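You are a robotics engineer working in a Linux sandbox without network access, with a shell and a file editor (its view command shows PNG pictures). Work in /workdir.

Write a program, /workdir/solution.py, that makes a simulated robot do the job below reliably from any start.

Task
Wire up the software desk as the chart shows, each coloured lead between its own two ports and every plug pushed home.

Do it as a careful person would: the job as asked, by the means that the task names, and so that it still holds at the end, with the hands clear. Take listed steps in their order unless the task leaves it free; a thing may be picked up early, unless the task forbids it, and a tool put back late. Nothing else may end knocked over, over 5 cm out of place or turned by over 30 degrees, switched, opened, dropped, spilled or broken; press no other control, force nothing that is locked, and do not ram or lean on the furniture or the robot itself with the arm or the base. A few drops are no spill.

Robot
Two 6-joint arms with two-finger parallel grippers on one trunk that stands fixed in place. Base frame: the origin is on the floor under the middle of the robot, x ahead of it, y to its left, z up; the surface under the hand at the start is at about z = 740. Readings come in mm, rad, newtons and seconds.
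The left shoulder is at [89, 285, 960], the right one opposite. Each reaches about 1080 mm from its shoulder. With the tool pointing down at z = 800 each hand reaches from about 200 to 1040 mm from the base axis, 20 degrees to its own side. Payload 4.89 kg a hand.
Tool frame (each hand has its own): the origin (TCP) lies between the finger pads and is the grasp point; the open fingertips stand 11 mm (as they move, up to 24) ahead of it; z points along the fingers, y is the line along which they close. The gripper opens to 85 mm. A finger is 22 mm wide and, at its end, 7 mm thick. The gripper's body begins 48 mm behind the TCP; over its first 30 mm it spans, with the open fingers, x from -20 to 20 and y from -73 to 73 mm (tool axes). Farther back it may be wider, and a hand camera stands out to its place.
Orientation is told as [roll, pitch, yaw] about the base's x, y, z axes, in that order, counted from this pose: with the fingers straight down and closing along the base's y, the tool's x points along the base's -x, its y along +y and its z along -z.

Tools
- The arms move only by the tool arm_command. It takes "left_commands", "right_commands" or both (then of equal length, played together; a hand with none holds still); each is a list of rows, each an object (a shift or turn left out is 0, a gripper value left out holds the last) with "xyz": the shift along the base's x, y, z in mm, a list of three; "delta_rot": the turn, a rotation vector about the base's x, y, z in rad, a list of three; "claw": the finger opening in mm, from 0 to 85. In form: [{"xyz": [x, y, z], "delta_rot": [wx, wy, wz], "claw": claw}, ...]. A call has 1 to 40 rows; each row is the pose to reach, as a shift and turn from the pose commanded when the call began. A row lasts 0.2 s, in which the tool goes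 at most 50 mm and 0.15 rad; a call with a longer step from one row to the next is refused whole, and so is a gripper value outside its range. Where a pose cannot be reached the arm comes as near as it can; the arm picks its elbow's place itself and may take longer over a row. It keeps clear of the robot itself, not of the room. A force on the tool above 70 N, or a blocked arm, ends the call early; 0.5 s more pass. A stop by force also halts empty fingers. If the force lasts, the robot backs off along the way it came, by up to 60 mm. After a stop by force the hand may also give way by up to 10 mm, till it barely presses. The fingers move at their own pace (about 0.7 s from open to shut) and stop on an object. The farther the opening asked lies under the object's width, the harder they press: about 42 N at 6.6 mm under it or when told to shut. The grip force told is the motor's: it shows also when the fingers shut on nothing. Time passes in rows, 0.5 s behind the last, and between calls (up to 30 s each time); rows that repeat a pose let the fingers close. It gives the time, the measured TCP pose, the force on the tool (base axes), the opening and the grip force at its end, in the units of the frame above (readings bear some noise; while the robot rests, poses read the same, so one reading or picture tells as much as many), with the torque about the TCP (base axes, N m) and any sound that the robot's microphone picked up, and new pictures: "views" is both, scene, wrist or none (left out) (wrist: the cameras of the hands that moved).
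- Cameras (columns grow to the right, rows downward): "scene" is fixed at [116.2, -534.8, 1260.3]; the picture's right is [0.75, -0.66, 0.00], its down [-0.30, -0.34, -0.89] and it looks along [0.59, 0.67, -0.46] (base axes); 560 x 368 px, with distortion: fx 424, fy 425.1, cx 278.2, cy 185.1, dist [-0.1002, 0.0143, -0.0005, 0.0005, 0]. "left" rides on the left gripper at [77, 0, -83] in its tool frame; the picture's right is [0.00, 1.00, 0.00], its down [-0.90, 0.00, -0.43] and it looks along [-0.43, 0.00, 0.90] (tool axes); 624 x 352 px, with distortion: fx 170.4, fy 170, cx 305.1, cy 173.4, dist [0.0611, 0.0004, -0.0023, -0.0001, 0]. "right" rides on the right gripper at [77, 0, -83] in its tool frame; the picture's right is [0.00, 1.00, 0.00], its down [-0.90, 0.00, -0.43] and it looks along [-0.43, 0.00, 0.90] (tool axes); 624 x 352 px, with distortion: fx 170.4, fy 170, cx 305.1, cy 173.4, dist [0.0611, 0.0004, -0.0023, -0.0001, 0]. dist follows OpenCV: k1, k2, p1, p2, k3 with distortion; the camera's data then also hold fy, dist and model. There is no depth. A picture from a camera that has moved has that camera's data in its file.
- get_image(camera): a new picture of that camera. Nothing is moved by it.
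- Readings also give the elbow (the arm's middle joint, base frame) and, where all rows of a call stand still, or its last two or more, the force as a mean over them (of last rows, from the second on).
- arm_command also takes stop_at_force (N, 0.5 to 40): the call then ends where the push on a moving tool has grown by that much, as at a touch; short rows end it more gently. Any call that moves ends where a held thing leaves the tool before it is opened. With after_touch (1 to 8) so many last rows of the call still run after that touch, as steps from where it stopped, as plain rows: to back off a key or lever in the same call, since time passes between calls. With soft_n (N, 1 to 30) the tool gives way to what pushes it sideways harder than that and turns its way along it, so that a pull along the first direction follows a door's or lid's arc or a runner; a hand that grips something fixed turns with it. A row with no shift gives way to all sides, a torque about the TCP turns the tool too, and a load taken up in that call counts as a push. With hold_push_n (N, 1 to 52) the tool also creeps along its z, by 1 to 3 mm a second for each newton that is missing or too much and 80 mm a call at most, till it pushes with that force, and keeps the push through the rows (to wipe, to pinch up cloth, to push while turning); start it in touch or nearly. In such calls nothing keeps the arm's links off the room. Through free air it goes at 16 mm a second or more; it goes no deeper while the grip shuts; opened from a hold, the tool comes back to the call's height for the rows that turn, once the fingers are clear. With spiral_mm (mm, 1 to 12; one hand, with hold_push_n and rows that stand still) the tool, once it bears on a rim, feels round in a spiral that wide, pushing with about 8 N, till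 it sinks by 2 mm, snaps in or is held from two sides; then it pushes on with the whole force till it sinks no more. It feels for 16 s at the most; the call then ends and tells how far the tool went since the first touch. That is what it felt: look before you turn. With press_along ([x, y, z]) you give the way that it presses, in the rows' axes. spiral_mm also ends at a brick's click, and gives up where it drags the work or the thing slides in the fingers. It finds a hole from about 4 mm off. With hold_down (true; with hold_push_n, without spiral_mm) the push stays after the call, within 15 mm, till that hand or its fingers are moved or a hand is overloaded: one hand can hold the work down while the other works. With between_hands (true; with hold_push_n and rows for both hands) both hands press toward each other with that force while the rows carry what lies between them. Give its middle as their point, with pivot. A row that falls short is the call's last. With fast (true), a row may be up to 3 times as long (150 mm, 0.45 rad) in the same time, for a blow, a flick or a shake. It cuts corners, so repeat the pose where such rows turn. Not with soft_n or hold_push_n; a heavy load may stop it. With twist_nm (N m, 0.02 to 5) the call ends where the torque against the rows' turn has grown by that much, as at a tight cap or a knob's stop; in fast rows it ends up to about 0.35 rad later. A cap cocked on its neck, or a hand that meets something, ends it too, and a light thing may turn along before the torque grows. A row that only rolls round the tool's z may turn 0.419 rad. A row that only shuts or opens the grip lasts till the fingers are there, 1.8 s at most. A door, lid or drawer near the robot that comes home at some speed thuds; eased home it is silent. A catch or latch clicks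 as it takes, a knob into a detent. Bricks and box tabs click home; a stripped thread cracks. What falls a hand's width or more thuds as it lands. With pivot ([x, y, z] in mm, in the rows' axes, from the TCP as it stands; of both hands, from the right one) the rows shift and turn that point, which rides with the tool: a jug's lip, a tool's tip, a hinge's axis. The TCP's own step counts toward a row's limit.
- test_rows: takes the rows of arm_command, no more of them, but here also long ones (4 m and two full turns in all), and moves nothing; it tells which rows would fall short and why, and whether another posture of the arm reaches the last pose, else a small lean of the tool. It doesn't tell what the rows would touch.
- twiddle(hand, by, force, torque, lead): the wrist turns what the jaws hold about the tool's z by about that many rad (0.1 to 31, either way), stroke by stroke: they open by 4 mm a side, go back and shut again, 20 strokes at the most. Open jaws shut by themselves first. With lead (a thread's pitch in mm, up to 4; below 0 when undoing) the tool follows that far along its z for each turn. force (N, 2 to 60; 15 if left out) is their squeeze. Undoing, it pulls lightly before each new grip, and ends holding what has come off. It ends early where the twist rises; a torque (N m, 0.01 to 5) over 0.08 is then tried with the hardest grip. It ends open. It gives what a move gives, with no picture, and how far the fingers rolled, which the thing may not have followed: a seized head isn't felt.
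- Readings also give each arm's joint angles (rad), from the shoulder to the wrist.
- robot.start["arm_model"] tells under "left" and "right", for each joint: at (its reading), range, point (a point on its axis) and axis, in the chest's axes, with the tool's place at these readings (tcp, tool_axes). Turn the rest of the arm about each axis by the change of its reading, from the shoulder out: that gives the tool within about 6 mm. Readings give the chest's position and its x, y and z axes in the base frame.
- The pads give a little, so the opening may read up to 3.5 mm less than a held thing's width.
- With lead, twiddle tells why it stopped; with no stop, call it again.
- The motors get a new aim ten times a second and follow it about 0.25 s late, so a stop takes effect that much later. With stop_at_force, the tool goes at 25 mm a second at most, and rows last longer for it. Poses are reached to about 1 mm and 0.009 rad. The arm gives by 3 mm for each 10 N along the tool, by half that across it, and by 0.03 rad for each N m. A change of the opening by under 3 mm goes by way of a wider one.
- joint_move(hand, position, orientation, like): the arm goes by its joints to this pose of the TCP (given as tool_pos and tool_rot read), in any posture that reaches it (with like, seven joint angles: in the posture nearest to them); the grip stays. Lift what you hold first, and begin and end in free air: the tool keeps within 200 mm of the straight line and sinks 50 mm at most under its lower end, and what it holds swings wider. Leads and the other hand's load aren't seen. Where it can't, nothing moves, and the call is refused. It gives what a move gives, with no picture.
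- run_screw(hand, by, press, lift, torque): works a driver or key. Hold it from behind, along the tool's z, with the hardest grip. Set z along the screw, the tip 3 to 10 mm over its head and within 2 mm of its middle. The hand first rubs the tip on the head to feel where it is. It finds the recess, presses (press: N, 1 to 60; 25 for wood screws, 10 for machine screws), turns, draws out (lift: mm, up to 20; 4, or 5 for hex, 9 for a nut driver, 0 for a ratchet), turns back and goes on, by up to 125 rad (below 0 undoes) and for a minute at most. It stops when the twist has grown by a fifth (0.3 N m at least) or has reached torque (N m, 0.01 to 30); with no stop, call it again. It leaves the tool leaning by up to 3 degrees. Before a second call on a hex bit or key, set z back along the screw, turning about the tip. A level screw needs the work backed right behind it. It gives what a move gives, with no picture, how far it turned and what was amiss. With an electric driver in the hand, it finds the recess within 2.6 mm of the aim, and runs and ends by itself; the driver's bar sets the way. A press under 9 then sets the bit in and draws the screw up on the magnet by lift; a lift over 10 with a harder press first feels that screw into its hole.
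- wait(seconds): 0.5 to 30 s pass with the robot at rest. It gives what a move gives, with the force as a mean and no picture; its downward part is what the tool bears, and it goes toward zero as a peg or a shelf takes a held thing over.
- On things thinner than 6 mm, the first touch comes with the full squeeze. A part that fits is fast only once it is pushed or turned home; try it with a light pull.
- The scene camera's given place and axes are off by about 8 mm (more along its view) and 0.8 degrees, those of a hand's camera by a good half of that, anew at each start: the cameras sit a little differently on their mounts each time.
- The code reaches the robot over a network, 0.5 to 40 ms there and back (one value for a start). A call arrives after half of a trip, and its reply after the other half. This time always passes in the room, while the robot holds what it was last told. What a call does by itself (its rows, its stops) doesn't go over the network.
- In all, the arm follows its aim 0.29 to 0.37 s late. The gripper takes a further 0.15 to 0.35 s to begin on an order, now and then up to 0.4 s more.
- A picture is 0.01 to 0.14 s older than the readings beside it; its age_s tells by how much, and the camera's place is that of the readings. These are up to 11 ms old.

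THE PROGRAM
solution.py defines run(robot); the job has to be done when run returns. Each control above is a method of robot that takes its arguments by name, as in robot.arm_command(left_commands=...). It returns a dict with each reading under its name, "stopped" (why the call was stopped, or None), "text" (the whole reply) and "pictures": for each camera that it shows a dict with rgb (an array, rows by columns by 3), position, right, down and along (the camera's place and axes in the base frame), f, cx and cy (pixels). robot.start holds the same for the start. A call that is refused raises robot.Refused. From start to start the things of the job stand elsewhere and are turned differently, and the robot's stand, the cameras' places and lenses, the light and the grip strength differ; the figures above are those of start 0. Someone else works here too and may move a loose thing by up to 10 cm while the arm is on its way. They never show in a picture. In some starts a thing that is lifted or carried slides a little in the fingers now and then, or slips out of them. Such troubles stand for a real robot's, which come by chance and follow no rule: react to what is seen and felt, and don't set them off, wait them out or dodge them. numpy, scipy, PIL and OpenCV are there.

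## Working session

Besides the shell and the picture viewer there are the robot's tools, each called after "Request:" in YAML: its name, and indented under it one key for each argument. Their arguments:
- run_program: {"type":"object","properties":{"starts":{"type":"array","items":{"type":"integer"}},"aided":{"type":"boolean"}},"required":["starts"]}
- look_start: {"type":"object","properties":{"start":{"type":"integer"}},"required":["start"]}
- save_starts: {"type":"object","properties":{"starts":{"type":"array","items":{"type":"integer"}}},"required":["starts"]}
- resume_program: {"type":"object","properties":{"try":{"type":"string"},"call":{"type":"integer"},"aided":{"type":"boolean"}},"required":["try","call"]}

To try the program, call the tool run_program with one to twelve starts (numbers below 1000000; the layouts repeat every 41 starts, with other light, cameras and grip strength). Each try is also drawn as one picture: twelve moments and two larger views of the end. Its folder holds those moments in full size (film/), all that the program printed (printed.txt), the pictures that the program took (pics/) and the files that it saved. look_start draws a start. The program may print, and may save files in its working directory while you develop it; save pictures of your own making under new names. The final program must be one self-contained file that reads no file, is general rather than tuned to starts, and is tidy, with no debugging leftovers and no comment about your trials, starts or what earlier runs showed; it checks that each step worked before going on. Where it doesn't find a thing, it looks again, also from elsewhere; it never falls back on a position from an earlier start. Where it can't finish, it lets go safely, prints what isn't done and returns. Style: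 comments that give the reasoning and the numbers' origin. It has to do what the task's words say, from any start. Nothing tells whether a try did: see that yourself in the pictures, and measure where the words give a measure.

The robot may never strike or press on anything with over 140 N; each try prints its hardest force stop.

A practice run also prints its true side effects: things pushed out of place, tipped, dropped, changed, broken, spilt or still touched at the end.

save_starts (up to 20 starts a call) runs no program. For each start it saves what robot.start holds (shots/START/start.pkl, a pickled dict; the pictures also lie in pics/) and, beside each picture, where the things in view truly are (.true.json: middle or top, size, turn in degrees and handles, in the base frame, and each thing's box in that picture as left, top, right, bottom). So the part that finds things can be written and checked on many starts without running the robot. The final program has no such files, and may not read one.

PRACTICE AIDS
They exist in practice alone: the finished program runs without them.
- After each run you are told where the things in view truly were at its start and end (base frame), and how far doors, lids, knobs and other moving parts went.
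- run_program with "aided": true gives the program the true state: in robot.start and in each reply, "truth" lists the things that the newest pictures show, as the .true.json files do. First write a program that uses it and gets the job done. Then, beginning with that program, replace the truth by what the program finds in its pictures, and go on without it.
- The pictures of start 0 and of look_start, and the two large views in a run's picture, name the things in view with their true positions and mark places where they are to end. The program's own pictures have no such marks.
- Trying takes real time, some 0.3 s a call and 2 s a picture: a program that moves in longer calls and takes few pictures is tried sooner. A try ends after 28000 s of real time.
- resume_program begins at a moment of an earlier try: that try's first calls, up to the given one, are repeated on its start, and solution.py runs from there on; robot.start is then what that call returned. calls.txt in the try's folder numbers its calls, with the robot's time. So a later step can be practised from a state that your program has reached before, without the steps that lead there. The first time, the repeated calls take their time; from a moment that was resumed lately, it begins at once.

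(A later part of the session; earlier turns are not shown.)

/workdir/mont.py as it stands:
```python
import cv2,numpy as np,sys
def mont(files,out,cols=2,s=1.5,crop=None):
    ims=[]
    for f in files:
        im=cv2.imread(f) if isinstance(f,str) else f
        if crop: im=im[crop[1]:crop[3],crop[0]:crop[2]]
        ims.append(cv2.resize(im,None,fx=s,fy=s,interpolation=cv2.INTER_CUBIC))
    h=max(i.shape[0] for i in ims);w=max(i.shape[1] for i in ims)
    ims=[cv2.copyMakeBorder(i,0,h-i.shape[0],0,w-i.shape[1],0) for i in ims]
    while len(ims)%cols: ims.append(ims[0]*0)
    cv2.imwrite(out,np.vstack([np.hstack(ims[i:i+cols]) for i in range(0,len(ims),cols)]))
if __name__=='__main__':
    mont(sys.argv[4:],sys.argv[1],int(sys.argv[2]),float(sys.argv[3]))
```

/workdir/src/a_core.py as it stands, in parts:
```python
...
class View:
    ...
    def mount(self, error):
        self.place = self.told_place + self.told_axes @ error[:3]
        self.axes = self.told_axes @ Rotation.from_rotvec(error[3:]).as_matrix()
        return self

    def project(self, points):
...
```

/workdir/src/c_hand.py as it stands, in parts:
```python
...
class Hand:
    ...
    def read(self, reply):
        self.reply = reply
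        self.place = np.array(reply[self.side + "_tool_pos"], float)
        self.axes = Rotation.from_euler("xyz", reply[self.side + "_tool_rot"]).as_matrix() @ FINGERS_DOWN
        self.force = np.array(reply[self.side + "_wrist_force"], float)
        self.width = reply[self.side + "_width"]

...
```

View /workdir/v/a.png

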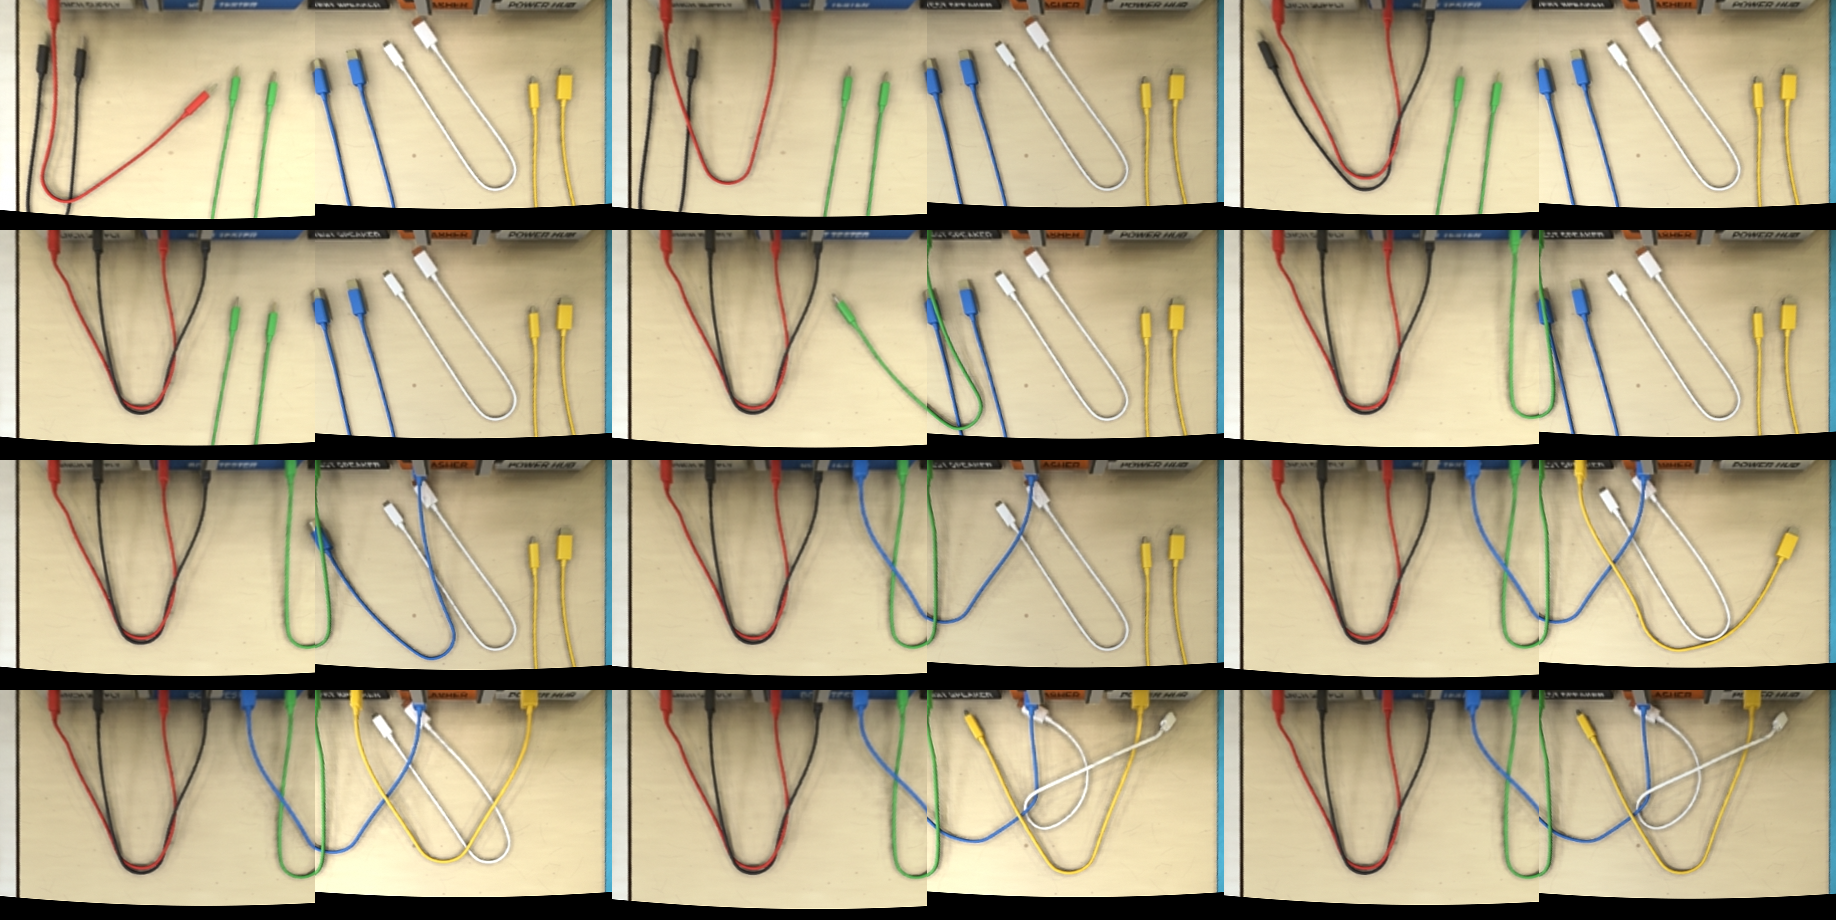

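```bash
cd /workdir; cat > t8.py <<'EOF'
exec(open('src/a_core.py').read());exec(open('src/b_see.py').read())
import pickle,time,sys
from mont import mont
ims=[]
for st in range(12,20):
    r=pickle.load(open(f'shots/{st}/start.pkl','rb'))
    ims.append(cv2.resize(r['pictures']['scene']['rgb'][...,::-1],None,fx=.83,fy=.83,interpolation=cv2.INTER_AREA))
mont(ims,'v/b.png',4,1)
log,pose,m=pickle.load(open('runs/007_start0/log.pkl','rb'))
v=View(log[6],'left').mount(m['left']);w=v.width;print(w)
im=cv2.resize(v.rgb,None,fx=3,fy=3,interpolation=cv2.INTER_CUBIC); im=np.uint8(255*(im/255)**.55)
env=[(24,7,11),(14,8,11),(13,13,11),(-10,18,13.5),(-27,32,13.5),(-68,65-w/2,13.5)]
for sg in (1,-1):
  pts=np.array([[x,sg*(w/2+y),z] for z,y,x in env])@v.tool.T+v.tcp
  cv2.polylines(im,[np.int32(v.project(pts)*3+1)],False,(255,0,255),1)
a=cv2.imread('v/b.png');b=im[::-1,::-1,::-1][0:560,:a.shape[1]]
cv2.imwrite('v/a.png',np.vstack([a,b]))
EOF
python3 t8.py
```

```text
20.1
```

View /workdir/v/a.png

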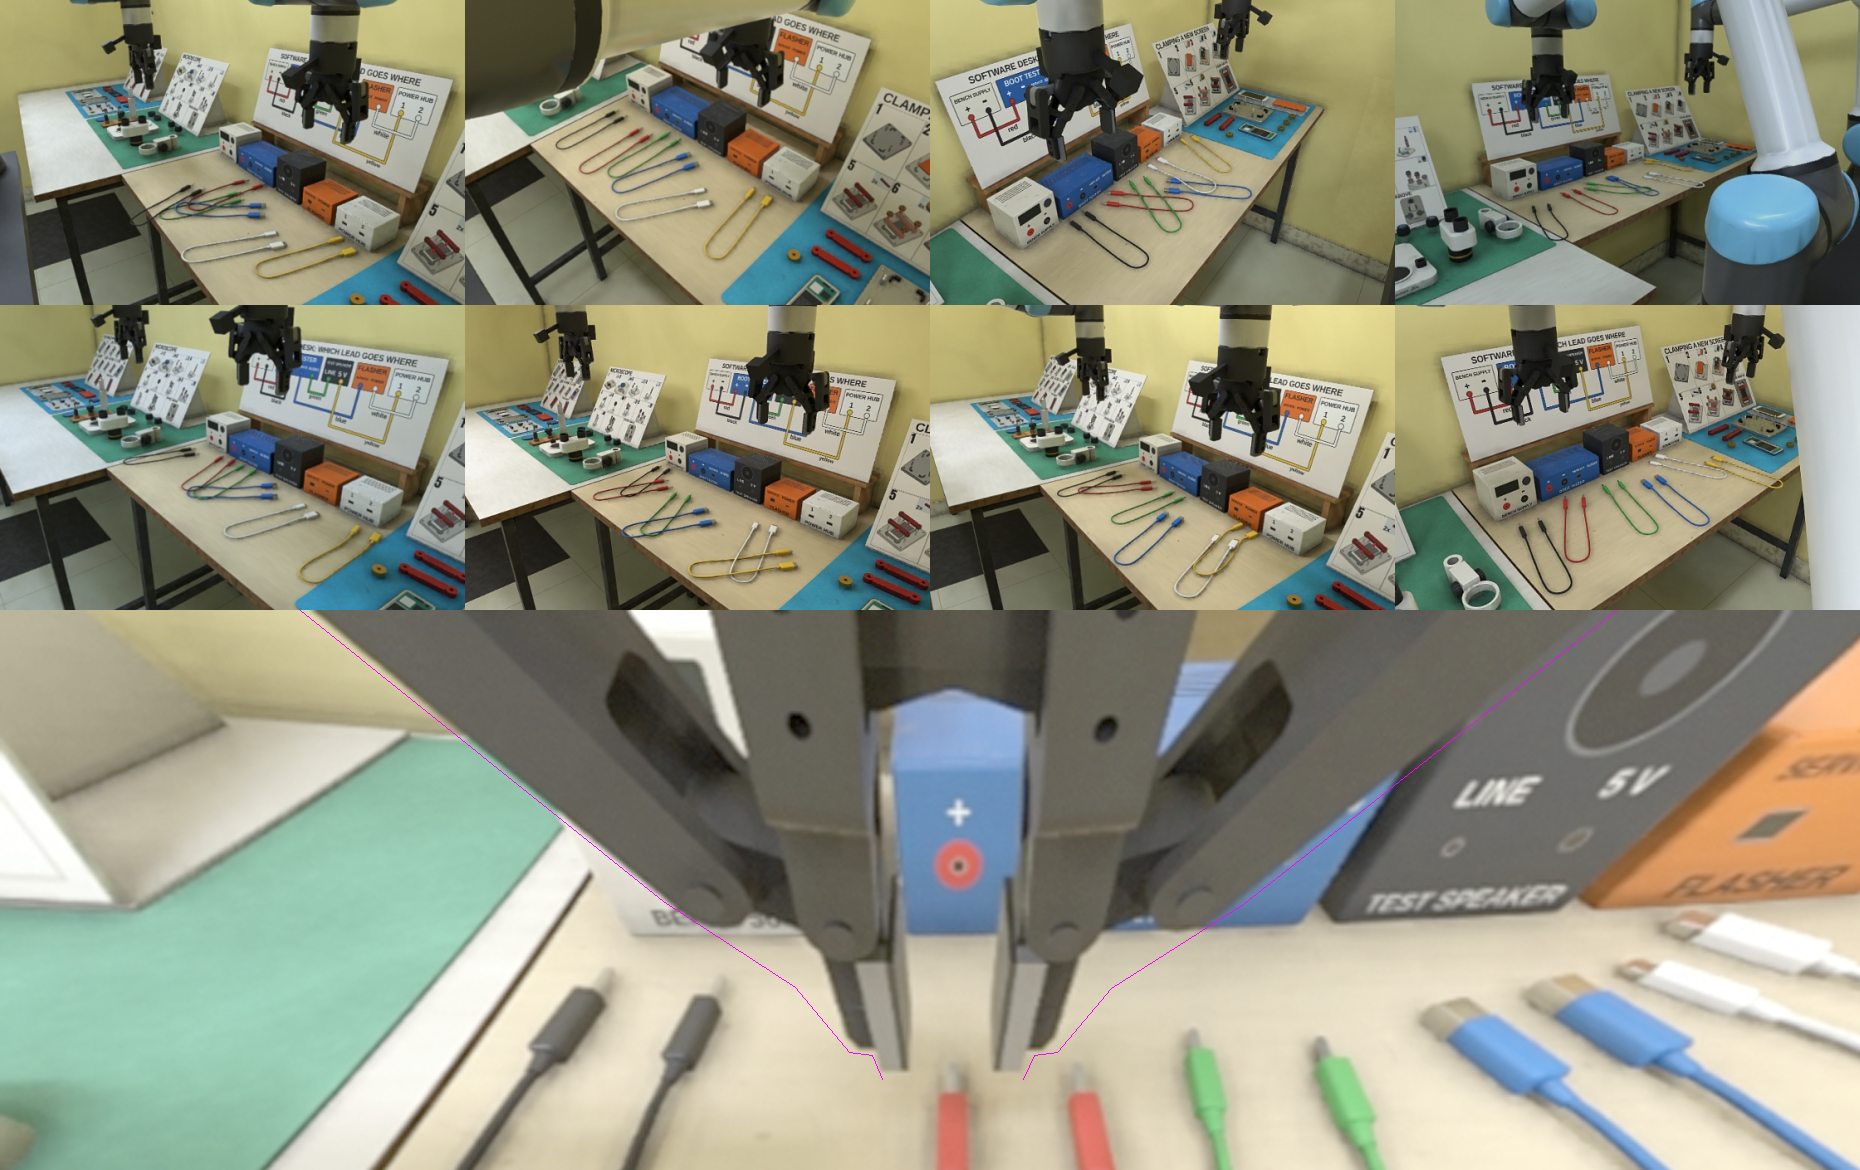

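```bash
cd /workdir && ls && cat src/a_core.py
```

```text
base.py
explore2.py
explore3.py
fit0.py
geo.py
mont.py
pics
runs
shots
solution.py
src
start0
t1.py
t2.py
t3.py
t4.py
t5.py
t6.py
t7.py
t8.py
v
import cv2
import numpy as np
from scipy import ndimage
from scipy.optimize import least_squares
from scipy.spatial.transform import Rotation

UP = np.array([0.0, 0.0, 1.0])
DESK_Z = 740.0
PORT_HEIGHT = 32.0
IVORY, BLUE, SLATE, ORANGE = (205, 203, 190), (45, 90, 160), (52, 54, 56), (215, 100, 35)
RED, BLACK, WOOD = (200, 50, 45), (35, 35, 35), (200, 185, 145)
DEVICES = [(-30, 76, 95, IVORY), (92, 268, 65, BLUE), (284, 376, 105, SLATE), (392, 488, 61, ORANGE), (504, 604, 61, IVORY)]
PORTS = [(0, IVORY, (5,), RED), (46, IVORY, (5,), BLACK), (114, BLUE, (5,), RED), (158, BLUE, (5,), BLACK),
         (202, BLUE, (13, 9.5), None), (246, BLUE, (4.4,), None), (308, SLATE, (4.4,), None), (352, SLATE, (6.5,), None),
         (417, ORANGE, (13, 9.5), None), (463, ORANGE, (9.3, 3.5), None), (530, IVORY, (13, 5.5), None), (578, IVORY, (13, 5.5), None)]
FINGERS_DOWN = np.diag([-1.0, 1.0, -1.0])
CAMERA_AT = np.array([77.0, 0.0, -83.0])


def attitude(yaw, tilt, roll=0.0):
    return Rotation.from_euler("xyz", [roll, -tilt, yaw]).as_matrix() @ FINGERS_DOWN


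def heading(yaw):
    return np.array([np.cos(yaw), np.sin(yaw), 0.0])


class View:
    def __init__(self, reply, side):
        self.pic = pic = reply["pictures"][side]
        self.side = side
        self.rgb = np.asarray(pic["rgb"])
        u, _, vt = np.linalg.svd(np.array([pic["right"], pic["down"], pic["along"]], float).T)
        self.told_axes = u @ vt
        self.tcp = np.array(reply[side + "_tool_pos"], float)
        self.tool = Rotation.from_euler("xyz", reply[side + "_tool_rot"]).as_matrix() @ FINGERS_DOWN
        self.width = reply[side + "_width"]
        self.told_place = self.tcp + self.tool @ CAMERA_AT
        self.mount(np.zeros(6))

    def mount(self, error):
        self.place = self.told_place + self.told_axes @ error[:3]
        self.axes = self.told_axes @ Rotation.from_rotvec(error[3:]).as_matrix()
        return self

    def project(self, points):
        q = (points - self.place) @ self.axes
        depth = np.maximum(q[..., 2], 1.0)
        x, y = np.clip(q[..., 0] / depth, -4, 4), np.clip(q[..., 1] / depth, -4, 4)
        k1, k2, p1, p2, k3 = self.pic["dist"]
        r2 = x * x + y * y
        radial = 1 + r2 * (k1 + r2 * (k2 + r2 * k3))
        xd = x * radial + 2 * p1 * x * y + p2 * (r2 + 2 * x * x)
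        yd = y * radial + p1 * (r2 + 2 * y * y) + 2 * p2 * x * y
        return np.stack([self.pic["f"] * xd + self.pic["cx"], self.pic["fy"] * yd + self.pic["cy"]], -1)

    def sample(self, points, image=None, how=cv2.INTER_LINEAR):
        uv = self.project(points).astype(np.float32)
        return cv2.remap(self.rgb if image is None else image, uv[..., 0], uv[..., 1], how)

    def shows(self, points, rows=196):
        uv = self.project(points)
        return (uv[..., 0] > 1) & (uv[..., 0] < self.rgb.shape[1] - 2) & (uv[..., 1] > 1) & (uv[..., 1] < rows)


class Panel:
    def __init__(self, x, y, desk_z, yaw):
        self.pose = np.array([x, y, desk_z, yaw], float)
        self.origin, self.yaw, self.desk_z = self.pose[:3], yaw, desk_z
        self.inward, self.along = heading(yaw), heading(yaw - np.pi / 2)

    def point(self, u, out, height):
        u, out, height = (np.asarray(a, float)[..., None] for a in np.broadcast_arrays(u, out, height))
        return self.origin + u * self.along - out * self.inward + height * UP

    def local(self, points):
        q = points - self.origin
        return q @ self.along, -q @ self.inward, q[..., 2]

    def port(self, k):
        return self.point(PORTS[k][0], 0, PORT_HEIGHT)


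def front_picture(u, h):
    picture = np.zeros(u.shape + (3,), np.float32) + (110, 100, 80)
    for left, right, _, colour in DEVICES:
        picture[(u > left) & (u < right)] = colour
    for at, _, hole, disc in PORTS:
        if disc:
            picture[np.hypot(u - at, h - PORT_HEIGHT) < 9] = disc
        picture[(abs(u - at) < hole[0] / 2) & (abs(h - PORT_HEIGHT) < hole[-1] / 2)] = BLACK
    picture[h < 0] = WOOD
    return cv2.GaussianBlur(picture.astype(np.float32), (0, 0), 1.0)


def find_panel(view):
    def search(xs, yaws, step):
        u, h = np.meshgrid(np.arange(-30, 606, step), np.arange(54, -19, -step))
        model = front_picture(u, h)
        wide_u, wide_h = np.meshgrid(np.arange(-540, 540, step), h[:, 0])
        image = cv2.GaussianBlur(view.rgb.astype(np.float32), (0, 0), step / 4)
        best = (-1.0,)
        for x in xs:
            for yaw in yaws:
                points = Panel(x, 0, DESK_Z, yaw).point(wide_u, 0, wide_h)
                strip, shown = view.sample(points, image), view.shows(points, len(image))
                if shown.mean() > 0.2:
                    strip[~shown] = strip[shown].mean(0)
                    score = cv2.matchTemplate(strip, model, cv2.TM_CCOEFF_NORMED)[0]
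                    best = max(best, (score.max(), x, yaw, wide_u[0, score.argmax()] - u[0, 0]))
        return best

    _, x, yaw, _ = search(np.arange(650, 1050, 12), np.radians(np.arange(-24, 25, 3)), 6.0)
    score, x, yaw, shift = search(x + np.arange(-12, 13, 3), yaw + np.radians(np.arange(-3, 3.1, 1)), 3.0)
    return Panel(*Panel(x, 0, DESK_Z, yaw).point(shift, 0, 0), yaw), score


PORT_SCALE = 4


def port_picture(k):
    _, face, hole, disc = PORTS[k]
    half = (11, 11) if disc else (hole[0] / 2 + 4, hole[-1] / 2 + 4)
    u, h = np.meshgrid(*[np.arange(-int(a * PORT_SCALE), int(a * PORT_SCALE) + 1) / PORT_SCALE for a in half])
    if len(hole) == 1:
        outside = np.hypot(u, h) - hole[0] / 2
    else:
        outside = np.maximum(abs(u) - hole[0] / 2, abs(h) - hole[1] / 2)
    picture = np.zeros(u.shape + (3,), np.float32) + np.float32(face)
    if disc:
        picture[np.hypot(u, h) < 9] = disc
    picture[outside < 0.9] = (140, 138, 130)
    picture[outside < 0] = (45, 42, 36)
    return cv2.GaussianBlur(picture, (0, 0), 0.4 * PORT_SCALE)


def find_port(view, panel, k, reach):
    model = port_picture(k)
    half_h, half_u = (n // 2 + reach * PORT_SCALE for n in model.shape[:2])
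    u, h = np.meshgrid(np.arange(-half_u, half_u + 1) / PORT_SCALE, np.arange(-half_h, half_h + 1) / PORT_SCALE)
    ray = panel.port(k) - view.place
    if abs(ray @ panel.along) > 1.2 * (ray @ panel.inward) or not view.shows(panel.point(PORTS[k][0] + np.array([-12, 12]), 0, PORT_HEIGHT + 8)).all():
        return None
    patch = view.sample(panel.point(PORTS[k][0] + u, 0, PORT_HEIGHT + h), how=cv2.INTER_CUBIC)
    score = cv2.matchTemplate(patch.astype(np.float32), model, cv2.TM_CCOEFF_NORMED)
    i, j = np.unravel_index(score.argmax(), score.shape)
    if score[i, j] < 0.6 or min(i, j) == 0 or max(i, j) == len(score) - 1:
        return None

    def peak(a, b, c):
        return 0.5 * (a - c) / min(a - 2 * b + c, -1e-9)

    du = (j + peak(*score[i, j - 1:j + 2])) / PORT_SCALE - reach
    dh = (i + peak(*score[i - 1:i + 2, j])) / PORT_SCALE - reach
    return view.project(panel.point(PORTS[k][0] + du, 0, PORT_HEIGHT + dh))


def calibrate(views, panel, mounts, reaches):
    sides = sorted(mounts)
    spread = np.tile([4, 4, 4, 0.008, 0.008, 0.008], len(sides))
    for reach in reaches:
        seen = []
        for view in views:
            found = {k: find_port(view.mount(mounts[view.side]), panel, k, reach) for k in range(len(PORTS))}
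            found = {k: uv for k, uv in found.items() if uv is not None}
            if found:
                seen.append((view, np.array([PORTS[k][0] for k in found]), np.array(list(found.values()))))
        if not seen:
            return panel, mounts, 0, np.inf

        def misses(x):
            trial = Panel(*x[:4])
            errors = dict(zip(sides, x[4:].reshape(-1, 6)))
            return np.concatenate([(view.mount(errors[view.side]).project(trial.point(u, 0, PORT_HEIGHT)) - uv).ravel()
                                   for view, u, uv in seen] + [0.15 * x[4:] / spread, [0.15 * (x[2] - DESK_Z) / 5]])

        fit = least_squares(misses, np.concatenate([panel.pose] + [mounts[s] for s in sides]),
                            loss="soft_l1", f_scale=0.2, x_scale="jac")
        panel, mounts = Panel(*fit.x[:4]), dict(zip(sides, fit.x[4:].reshape(-1, 6)))
        count = sum(len(u) for _, u, _ in seen)
    return panel, mounts, count, np.median(np.hypot(*fit.fun[:2 * count].reshape(-1, 2).T))
```

```bash
cd /workdir && cat src/b_see.py && cat src/c_hand.py && cat explore3.py && cat mont.py && nproc && free -g
```

```text
# width, height, body length, tip length
KINDS = {"banana": (10, 10, 32, 17), "audio": (9, 9, 27, 14), "network": (14, 11, 28, 13),
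         "barrel": (10, 10, 28, 10), "usb-a": (16, 8, 28, 9), "usb-c": (12, 6.5, 24, 7)}
CHART = {"red": ((0, "banana"), (2, "banana")), "black": ((1, "banana"), (3, "banana")),
         "green": ((5, "audio"), (6, "audio")), "blue": ((4, "network"), (8, "network")),
         "yellow": ((7, "barrel"), (10, "usb-a")), "white": ((9, "usb-c"), (11, "usb-a"))}


def rays(view):
    rows, columns = view.rgb.shape[:2]
    pixels = np.stack(np.meshgrid(np.arange(columns), np.arange(rows)), -1).astype(np.float32)
    pic = view.pic
    lens = np.array([[pic["f"], 0, pic["cx"]], [0, pic["fy"], pic["cy"]], [0, 0, 1]])
    flat = cv2.undistortPoints(pixels.reshape(-1, 1, 2), lens, np.array(pic["dist"], float)).reshape(rows, columns, 2)
    return np.dstack([flat, np.ones((rows, columns))]) @ view.axes.T


def colour_maps(view, panel):
    view.rays = rays(view)
    down = np.minimum(view.rays[..., 2], -1e-3)
    u, out, _ = panel.local(view.place + view.rays * ((panel.desk_z - view.place[2]) / down)[..., None])
    desk = (u > -50) & (u < 620) & (out > 8) & (out < 310)
    desk[205:] = False
    image = cv2.GaussianBlur(view.rgb.astype(np.float32), (0, 0), 0.6)
    wood = np.median(image[desk], axis=0)
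    n = image / wood
    r, g, b = n[..., 0], n[..., 1], n[..., 2]
    top = n.max(-1)
    shade = cv2.medianBlur(np.uint8(np.clip(top * 128, 0, 255)), 41) / np.float32(128)
    shade = np.clip(shade, 0.6, 1.3)
    maps = {"red": ((r - np.maximum(g, b)) / (r + 0.1) - 0.08) / 0.42,
            "green": ((g - np.maximum(r, b)) / (g + 0.1) - 0.04) / 0.3,
            "blue": ((b - r) / (b + 0.1) - 0.2) / 0.4,
            "yellow": np.minimum(((np.minimum(r, g) - b) / (g + 0.1) - 0.08) / 0.42, (r - 0.5 * g) / (0.4 * g + 0.01)),
            "black": (0.66 - top / shade) / 0.3,
            "white": np.minimum((b / shade - 1.02) / 0.32, (b - r) / 0.16)}
    maps = {name: np.clip(m, 0, 1).astype(np.float32) for name, m in maps.items()}
    maps["white"] *= 1 - cv2.dilate(maps["blue"], np.ones((3, 3), np.uint8))
    maps["black"] *= 1 - np.clip(2 * np.max([maps[c] for c in ("red", "green", "blue", "yellow")], 0), 0, 1)
    view.maps, view.over_desk = maps, out > 0
    return view


class Plug:
    def __init__(self, colour, kind, middle, yaw, fit=0.0):
        self.colour, self.kind, self.middle, self.yaw, self.fit = colour, kind, np.array(middle, float), yaw, fit
        self.width, self.height, self.length, self.tip = KINDS[kind]
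        self.ahead, self.left = heading(yaw), heading(yaw + np.pi / 2)

    def point(self, along, across=0.0, up=0.0):
        along, across, up = (np.asarray(a, float)[..., None] for a in np.broadcast_arrays(along, across, up))
        return self.middle + along * self.ahead + across * self.left + up * UP


def outline(x, y, slope_x, slope_y, size):
    width, height, length = size[:3]
    body = np.min([np.maximum(abs(x + dz * slope_x) - length / 2, abs(y + dz * slope_y) - width / 2 + 0.5)
                   for dz in (1 - height / 2, 0, height / 2 - 1)], axis=0)
    behind = -x - length / 2
    radius = np.interp(behind, [0, 10, 11], [3.0, 2.5, 2.0]) * np.hypot(1, slope_y)
    return np.minimum(body, np.maximum(abs(y) - radius, -behind))


class Patch:
    def __init__(self, view, colour, middle, radius=36):
        x, y = np.meshgrid(*[np.arange(-radius, radius + 1.0)] * 2)
        points = middle + np.dstack([x, y, 0 * x])
        self.points, self.middle = points.reshape(-1, 3), middle
        self.seen = view.sample(points, view.maps[colour]).ravel()
        others = np.max([view.sample(points, m) for c, m in view.maps.items() if c != colour], axis=0)
        self.weight = (view.shows(points) * np.clip(1 - 1.5 * others, 0, 1)).ravel()
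        self.weight = np.maximum(self.weight, self.seen * view.shows(self.points))
        self.slope = (self.points - view.place) / (middle[2] - view.place[2])
        self.blur = max(1.0, 1.3 * np.linalg.norm(middle - view.place) / view.pic["f"])

    def distance(self, pose, size, pick=slice(None)):
        ahead, left = heading(pose[2]), heading(pose[2] + np.pi / 2)
        q, slope = self.points[pick] - [pose[0], pose[1], 0], self.slope[pick]
        x = q @ ahead
        return outline(x, q @ left, slope @ ahead, slope @ left, size), x

    def drawn(self, pose, size, pick):
        return np.clip(0.5 - self.distance(pose, size, pick)[0] / (2 * self.blur), 0, 1)

    def near(self, pose, size):
        distance, x = self.distance(pose, size)
        return np.flatnonzero((distance < 5) & (x > -size[2] / 2 - 16))

    def score(self, pose, size):
        pick = self.near(pose, size)
        drawn, seen, weight = self.drawn(pose, size, pick), self.seen[pick], self.weight[pick]
        miss = np.sum(weight * (drawn - seen) ** 2) + 0.15 * np.sum((1 - weight) * drawn)
        return 1 - miss / max(np.sum(drawn ** 2), 1)

    def refine(self, pose, size):
        for _ in range(2):
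            pick = self.near(pose, size)
            start = np.array(pose)
            pose = start + least_squares(lambda d: self.weight[pick] * (self.drawn(start + d, size, pick) - self.seen[pick]),
                                         np.zeros(3), x_scale=[1, 1, 0.1], max_nfev=12, xtol=1e-3, ftol=1e-3).x
        return pose


def fit_plug(view, panel, colour, near, yaws):
    kinds = {kind for _, kind in CHART[colour]}
    best = None
    for kind in sorted(kinds):
        size = KINDS[kind]
        middle = np.array([near[0], near[1], panel.desk_z + size[1] / 2])
        patch = Patch(view, colour, middle)
        yaw = max(yaws, key=lambda a: patch.score((*middle[:2], a), size))
        for start in (yaw, yaw + np.pi)[:1 + (len(yaws) > 1)]:
            pose = patch.refine((*middle[:2], start), size)
            plug = Plug(colour, kind, (*pose[:2], middle[2]), (pose[2] + np.pi) % (2 * np.pi) - np.pi, patch.score(pose, size))
            if best is None or plug.fit > best.fit:
                best = plug
    return best


def find_plugs(view, panel, colour):
    u, out = np.meshgrid(np.arange(-70, 640, 1.5), np.arange(4, 340, 1.5))
    points = panel.point(u, out, 5)
    ray = points - view.place
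    usable = view.shows(points) & (abs(ray @ panel.along) < -1.1 * ray[..., 2])
    seen = view.sample(points, view.maps[colour]) * view.shows(points)
    thick = cv2.GaussianBlur(seen, (0, 0), 4.0) * usable * (cv2.blur(seen, (33, 33)) < 0.45)
    peaks = np.argwhere((thick == ndimage.maximum_filter(thick, 13)) & (thick > 0.42))
    plugs = []
    for i, j in sorted(peaks, key=lambda p: -thick[tuple(p)])[:6]:
        plug = fit_plug(view, panel, colour, points[i, j], np.radians(np.arange(0, 360, 15)))
        if plug.fit > 0.5 and all(np.linalg.norm(plug.middle - p.middle) > 8 for p in plugs):
            plugs.append(plug)
    return sorted(plugs, key=lambda p: -p.fit)


def turn_between(start, end):
    return Rotation.from_matrix(end @ start.T).as_rotvec()


def turned(axes, rotvec):
    return Rotation.from_rotvec(rotvec).as_matrix() @ axes


class Hand:
    def __init__(self, robot, side):
        self.robot, self.side = robot, side
        self.read(robot.start)
        self.aim, self.aim_axes = self.place, self.axes

    def read(self, reply):
        self.reply = reply
        self.place = np.array(reply[self.side + "_tool_pos"], float)
        self.axes = Rotation.from_euler("xyz", reply[self.side + "_tool_rot"]).as_matrix() @ FINGERS_DOWN
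        self.force = np.array(reply[self.side + "_wrist_force"], float)
        self.width = reply[self.side + "_width"]

    def rows(self, poses, claw=None, step=40.0, hold=1):
        rows, place, axes = [], self.aim, self.aim_axes
        for goal, goal_axes in poses:
            turn = turn_between(axes, goal_axes)
            count = max(1, int(np.ceil(max(np.linalg.norm(goal - place) / step, np.linalg.norm(turn) / 0.13))))
            for share in np.arange(1, count + 1) / count:
                rows.append({"xyz": (place + share * (goal - place) - self.aim).tolist(),
                             "delta_rot": turn_between(self.aim_axes, turned(axes, share * turn)).tolist()})
            place, axes = goal, goal_axes
        if claw is not None:
            rows[0]["claw"] = float(claw)
        return rows + [rows[-1]] * hold

    def arrived(self, reply, goal, trust):
        self.read(reply)
        self.miss = np.linalg.norm(self.place - goal[0])
        if reply["stopped"] or (trust and self.miss > 4):
            trust = 1.0
        self.aim = goal[0] + trust * (self.place - goal[0])
        self.aim_axes = turned(goal[1], trust * turn_between(goal[1], self.axes))

    def go(self, *poses, claw=None, step=40.0, hold=1, trust=0.4, **options):
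        rows = self.rows(poses, claw, step, hold)
        while len(rows) > 40:
            step *= 1.2
            rows = self.rows(poses, claw, min(step, 48), hold)
        reply = self.robot.arm_command(**{self.side + "_commands": rows}, **options)
        self.arrived(reply, poses[-1], trust)
        return reply

    def settle(self, place, axes, ignore=np.zeros(3), within=0.5):
        for _ in range(3):
            error = place - self.place
            if np.linalg.norm(error - (error @ ignore) * ignore) < within:
                break
            self.aim = self.place
            self.go((place, axes), trust=0.0)

    def grip(self, opening, **options):
        return self.go((self.aim, self.aim_axes), claw=opening, hold=2, trust=0.0, **options)


def go_both(hands, ways, claw=None, **options):
    rows = [hand.rows(way, claw) for hand, way in zip(hands, ways)]
    count = max(map(len, rows))
    reply = hands[0].robot.arm_command(**{hand.side + "_commands": r + [r[-1]] * (count - len(r))
                                          for hand, r in zip(hands, rows)}, **options)
    for hand, way in zip(hands, ways):
        hand.arrived(reply, way[-1], 0.4)
    return reply
import pickle
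d=np.radians
def show(h,tag=''):
    r=h.reply
    extra=[l for l in r['text'].split('\n') if not l.startswith(('left_','right_','left j','right j','chest','clock'))]
    print('  ',tag,h.place,'F',h.force,'w',h.width,extra or '')
def run(robot):
    hands=[Hand(robot,'left'),Hand(robot,'right')]
    sides=('left','right')
    log=[go_both(hands,[[(np.array([660.,y,930]),attitude(0,d(35)))] for y in (170,-170)],claw=85,views='wrist')]
    panel=max([find_panel(View(log[0],s)) for s in sides],key=lambda a:a[1])[0]
    def pose(u,out,h,yaw=0,tilt=0):
        R=attitude(panel.yaw+d(yaw),d(tilt))
        return [(panel.point(u,out,h)-R@CAMERA_AT,R)]
    for a,b in (((130,170,170,0,25),(450,170,170,0,25)),((150,160,130,30,40),(470,160,130,30,40)),((110,160,130,-30,40),(430,160,130,-30,40)),((130,120,190,0,5),(450,120,190,0,5))):
        log.append(go_both(hands,[pose(*a),pose(*b)],views='wrist'))
    vs=[View(r,s) for r in log for s in sides]
    panel,m,n,e=calibrate(vs[:2],panel,{'left':np.zeros(6),'right':np.zeros(6)},(14,))
    panel,m,n,e=calibrate(vs,panel,m,(14,6,3))
    print(panel.pose.round(4),n,round(e,3))
    for colour in CHART:
      todo=list(CHART[colour])
      for n in range(2):
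        r=go_both(hands,[pose(130,160,250),pose(450,160,250)],views='wrist');log.append(r)
        ps=sorted([p for s in sides for p in find_plugs(colour_maps(View(r,s).mount(m[s]),panel),panel,colour)],key=lambda p:-p.fit)
        plugs=[]
        for p in ps:
            if p.fit>.8 and all(np.linalg.norm(p.middle-q.middle)>10 for q in plugs) and (n==0 or abs(panel.local(p.middle)[0]-PORTS[done][0])>25 or panel.local(p.middle)[1]>30): plugs.append(p)
        plugs=sorted(plugs[:2-n],key=lambda p:panel.local(p.middle)[0])
        print(colour,[(p.kind,np.round(panel.local(p.middle)[:2]).tolist(),round(np.degrees(p.yaw)),round(p.fit,2)) for p in plugs])
        if len(plugs)<2-n: break
        i=0
        if n==0:
            us=[panel.local(p.middle)[0] for p in plugs]
            sep=[us[1]-PORTS[todo[0][0]][0],PORTS[todo[1][0]][0]-us[0]]
            i=int(np.argmin([s if s>30 else 1000-s for s in sep]))
        p=plugs[i];done,kind=todo.pop(i);port=panel.port(done)
        k=0 if p.middle[1]+port[1]>0 else 1
        h=hands[k];o=hands[1-k]
        tilt=d(10 if done<8 else 6)
        def grasp(p):
            R=attitude(p.yaw,tilt)
            z=panel.desk_z+24*np.cos(tilt)+11*np.sin(tilt)+.5
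            pad=p.point(p.length/2-16.5)
            return pad-R[:,2]*(z-pad[2])/np.cos(tilt),R
        g,R=grasp(p)
        ways=[[(np.r_[g[:2],panel.desk_z+150],R),(g+45*UP,R)],pose(620 if k==0 else -30,260,330)]
        r=go_both([h,o],ways,claw=p.width+10)
        r=robot.arm_command(**{h.side+'_commands':[{}]},views='wrist');log.append(r)
        p=fit_plug(colour_maps(View(r,h.side).mount(m[h.side]),panel),panel,colour,p.middle,[p.yaw])
        print('   refit',p.kind,p.middle.round(1),round(np.degrees(p.yaw)),round(p.fit,2))
        g,R=grasp(p)
        h.go((g+12*UP,R));h.settle(g+12*UP,R,UP,.8)
        h.go((g,R),step=6,hold=2,trust=0);show(h,'down %.1f'%(h.place[2]-g[2]))
        log.append(h.grip(0,views='wrist'));show(h,'shut')
        front=p.point(p.length/2);lev=np.array([(front-h.place)@p.ahead,0,front[2]-h.place[2]])
        Rg=attitude(p.yaw,tilt);lev=Rg.T@(lev[0]*p.ahead+lev[2]*UP)
        Ri=attitude(panel.yaw,tilt);seat=port-Ri@lev
        out=max(0,70-panel.local(p.middle)[1])
        pre=seat-(p.tip+4)*panel.inward
        h.go((g+55*UP,R),(g+55*UP-out*panel.inward,Ri),(pre+28*UP-15*panel.inward,Ri),(pre-5*panel.inward,Ri),step=25)
        h.go((pre,Ri));h.settle(pre,Ri,panel.inward)
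        log.append(h.grip(0,views='wrist'));show(h,'pre %s'%(h.place-pre).round(1))
        r=robot.arm_command(**{h.side+'_commands':[{}]*3},hold_push_n=20,spiral_mm=4,press_along=panel.inward.tolist())
        h.read(r);h.aim,h.aim_axes=h.place,h.axes;show(h,'push %s'%(h.place-seat).round(1))
        h.grip(p.width+8);show(h,'open')
        log.append(h.go((h.aim+50*UP-10*panel.inward,Ri),views='wrist'))
        h.go((h.aim+70*UP-50*panel.inward,Ri))
    log.append(go_both(hands,[pose(130,160,250),pose(450,160,250)],views='wrist'))
    pickle.dump((log,panel.pose,m),open('log.pkl','wb'))
import cv2,numpy as np,sys
def mont(files,out,cols=2,s=1.5,crop=None):
    ims=[]
    for f in files:
        im=cv2.imread(f) if isinstance(f,str) else f
        if crop: im=im[crop[1]:crop[3],crop[0]:crop[2]]
        ims.append(cv2.resize(im,None,fx=s,fy=s,interpolation=cv2.INTER_CUBIC))
    h=max(i.shape[0] for i in ims);w=max(i.shape[1] for i in ims)
    ims=[cv2.copyMakeBorder(i,0,h-i.shape[0],0,w-i.shape[1],0) for i in ims]
    while len(ims)%cols: ims.append(ims[0]*0)
    cv2.imwrite(out,np.vstack([np.hstack(ims[i:i+cols]) for i in range(0,len(ims),cols)]))
if __name__=='__main__':
    mont(sys.argv[4:],sys.argv[1],int(sys.argv[2]),float(sys.argv[3]))
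2
               total        used        free      shared  buff/cache   available
Mem:               3           0           3           0           0           3
Swap:              0           0           0
```

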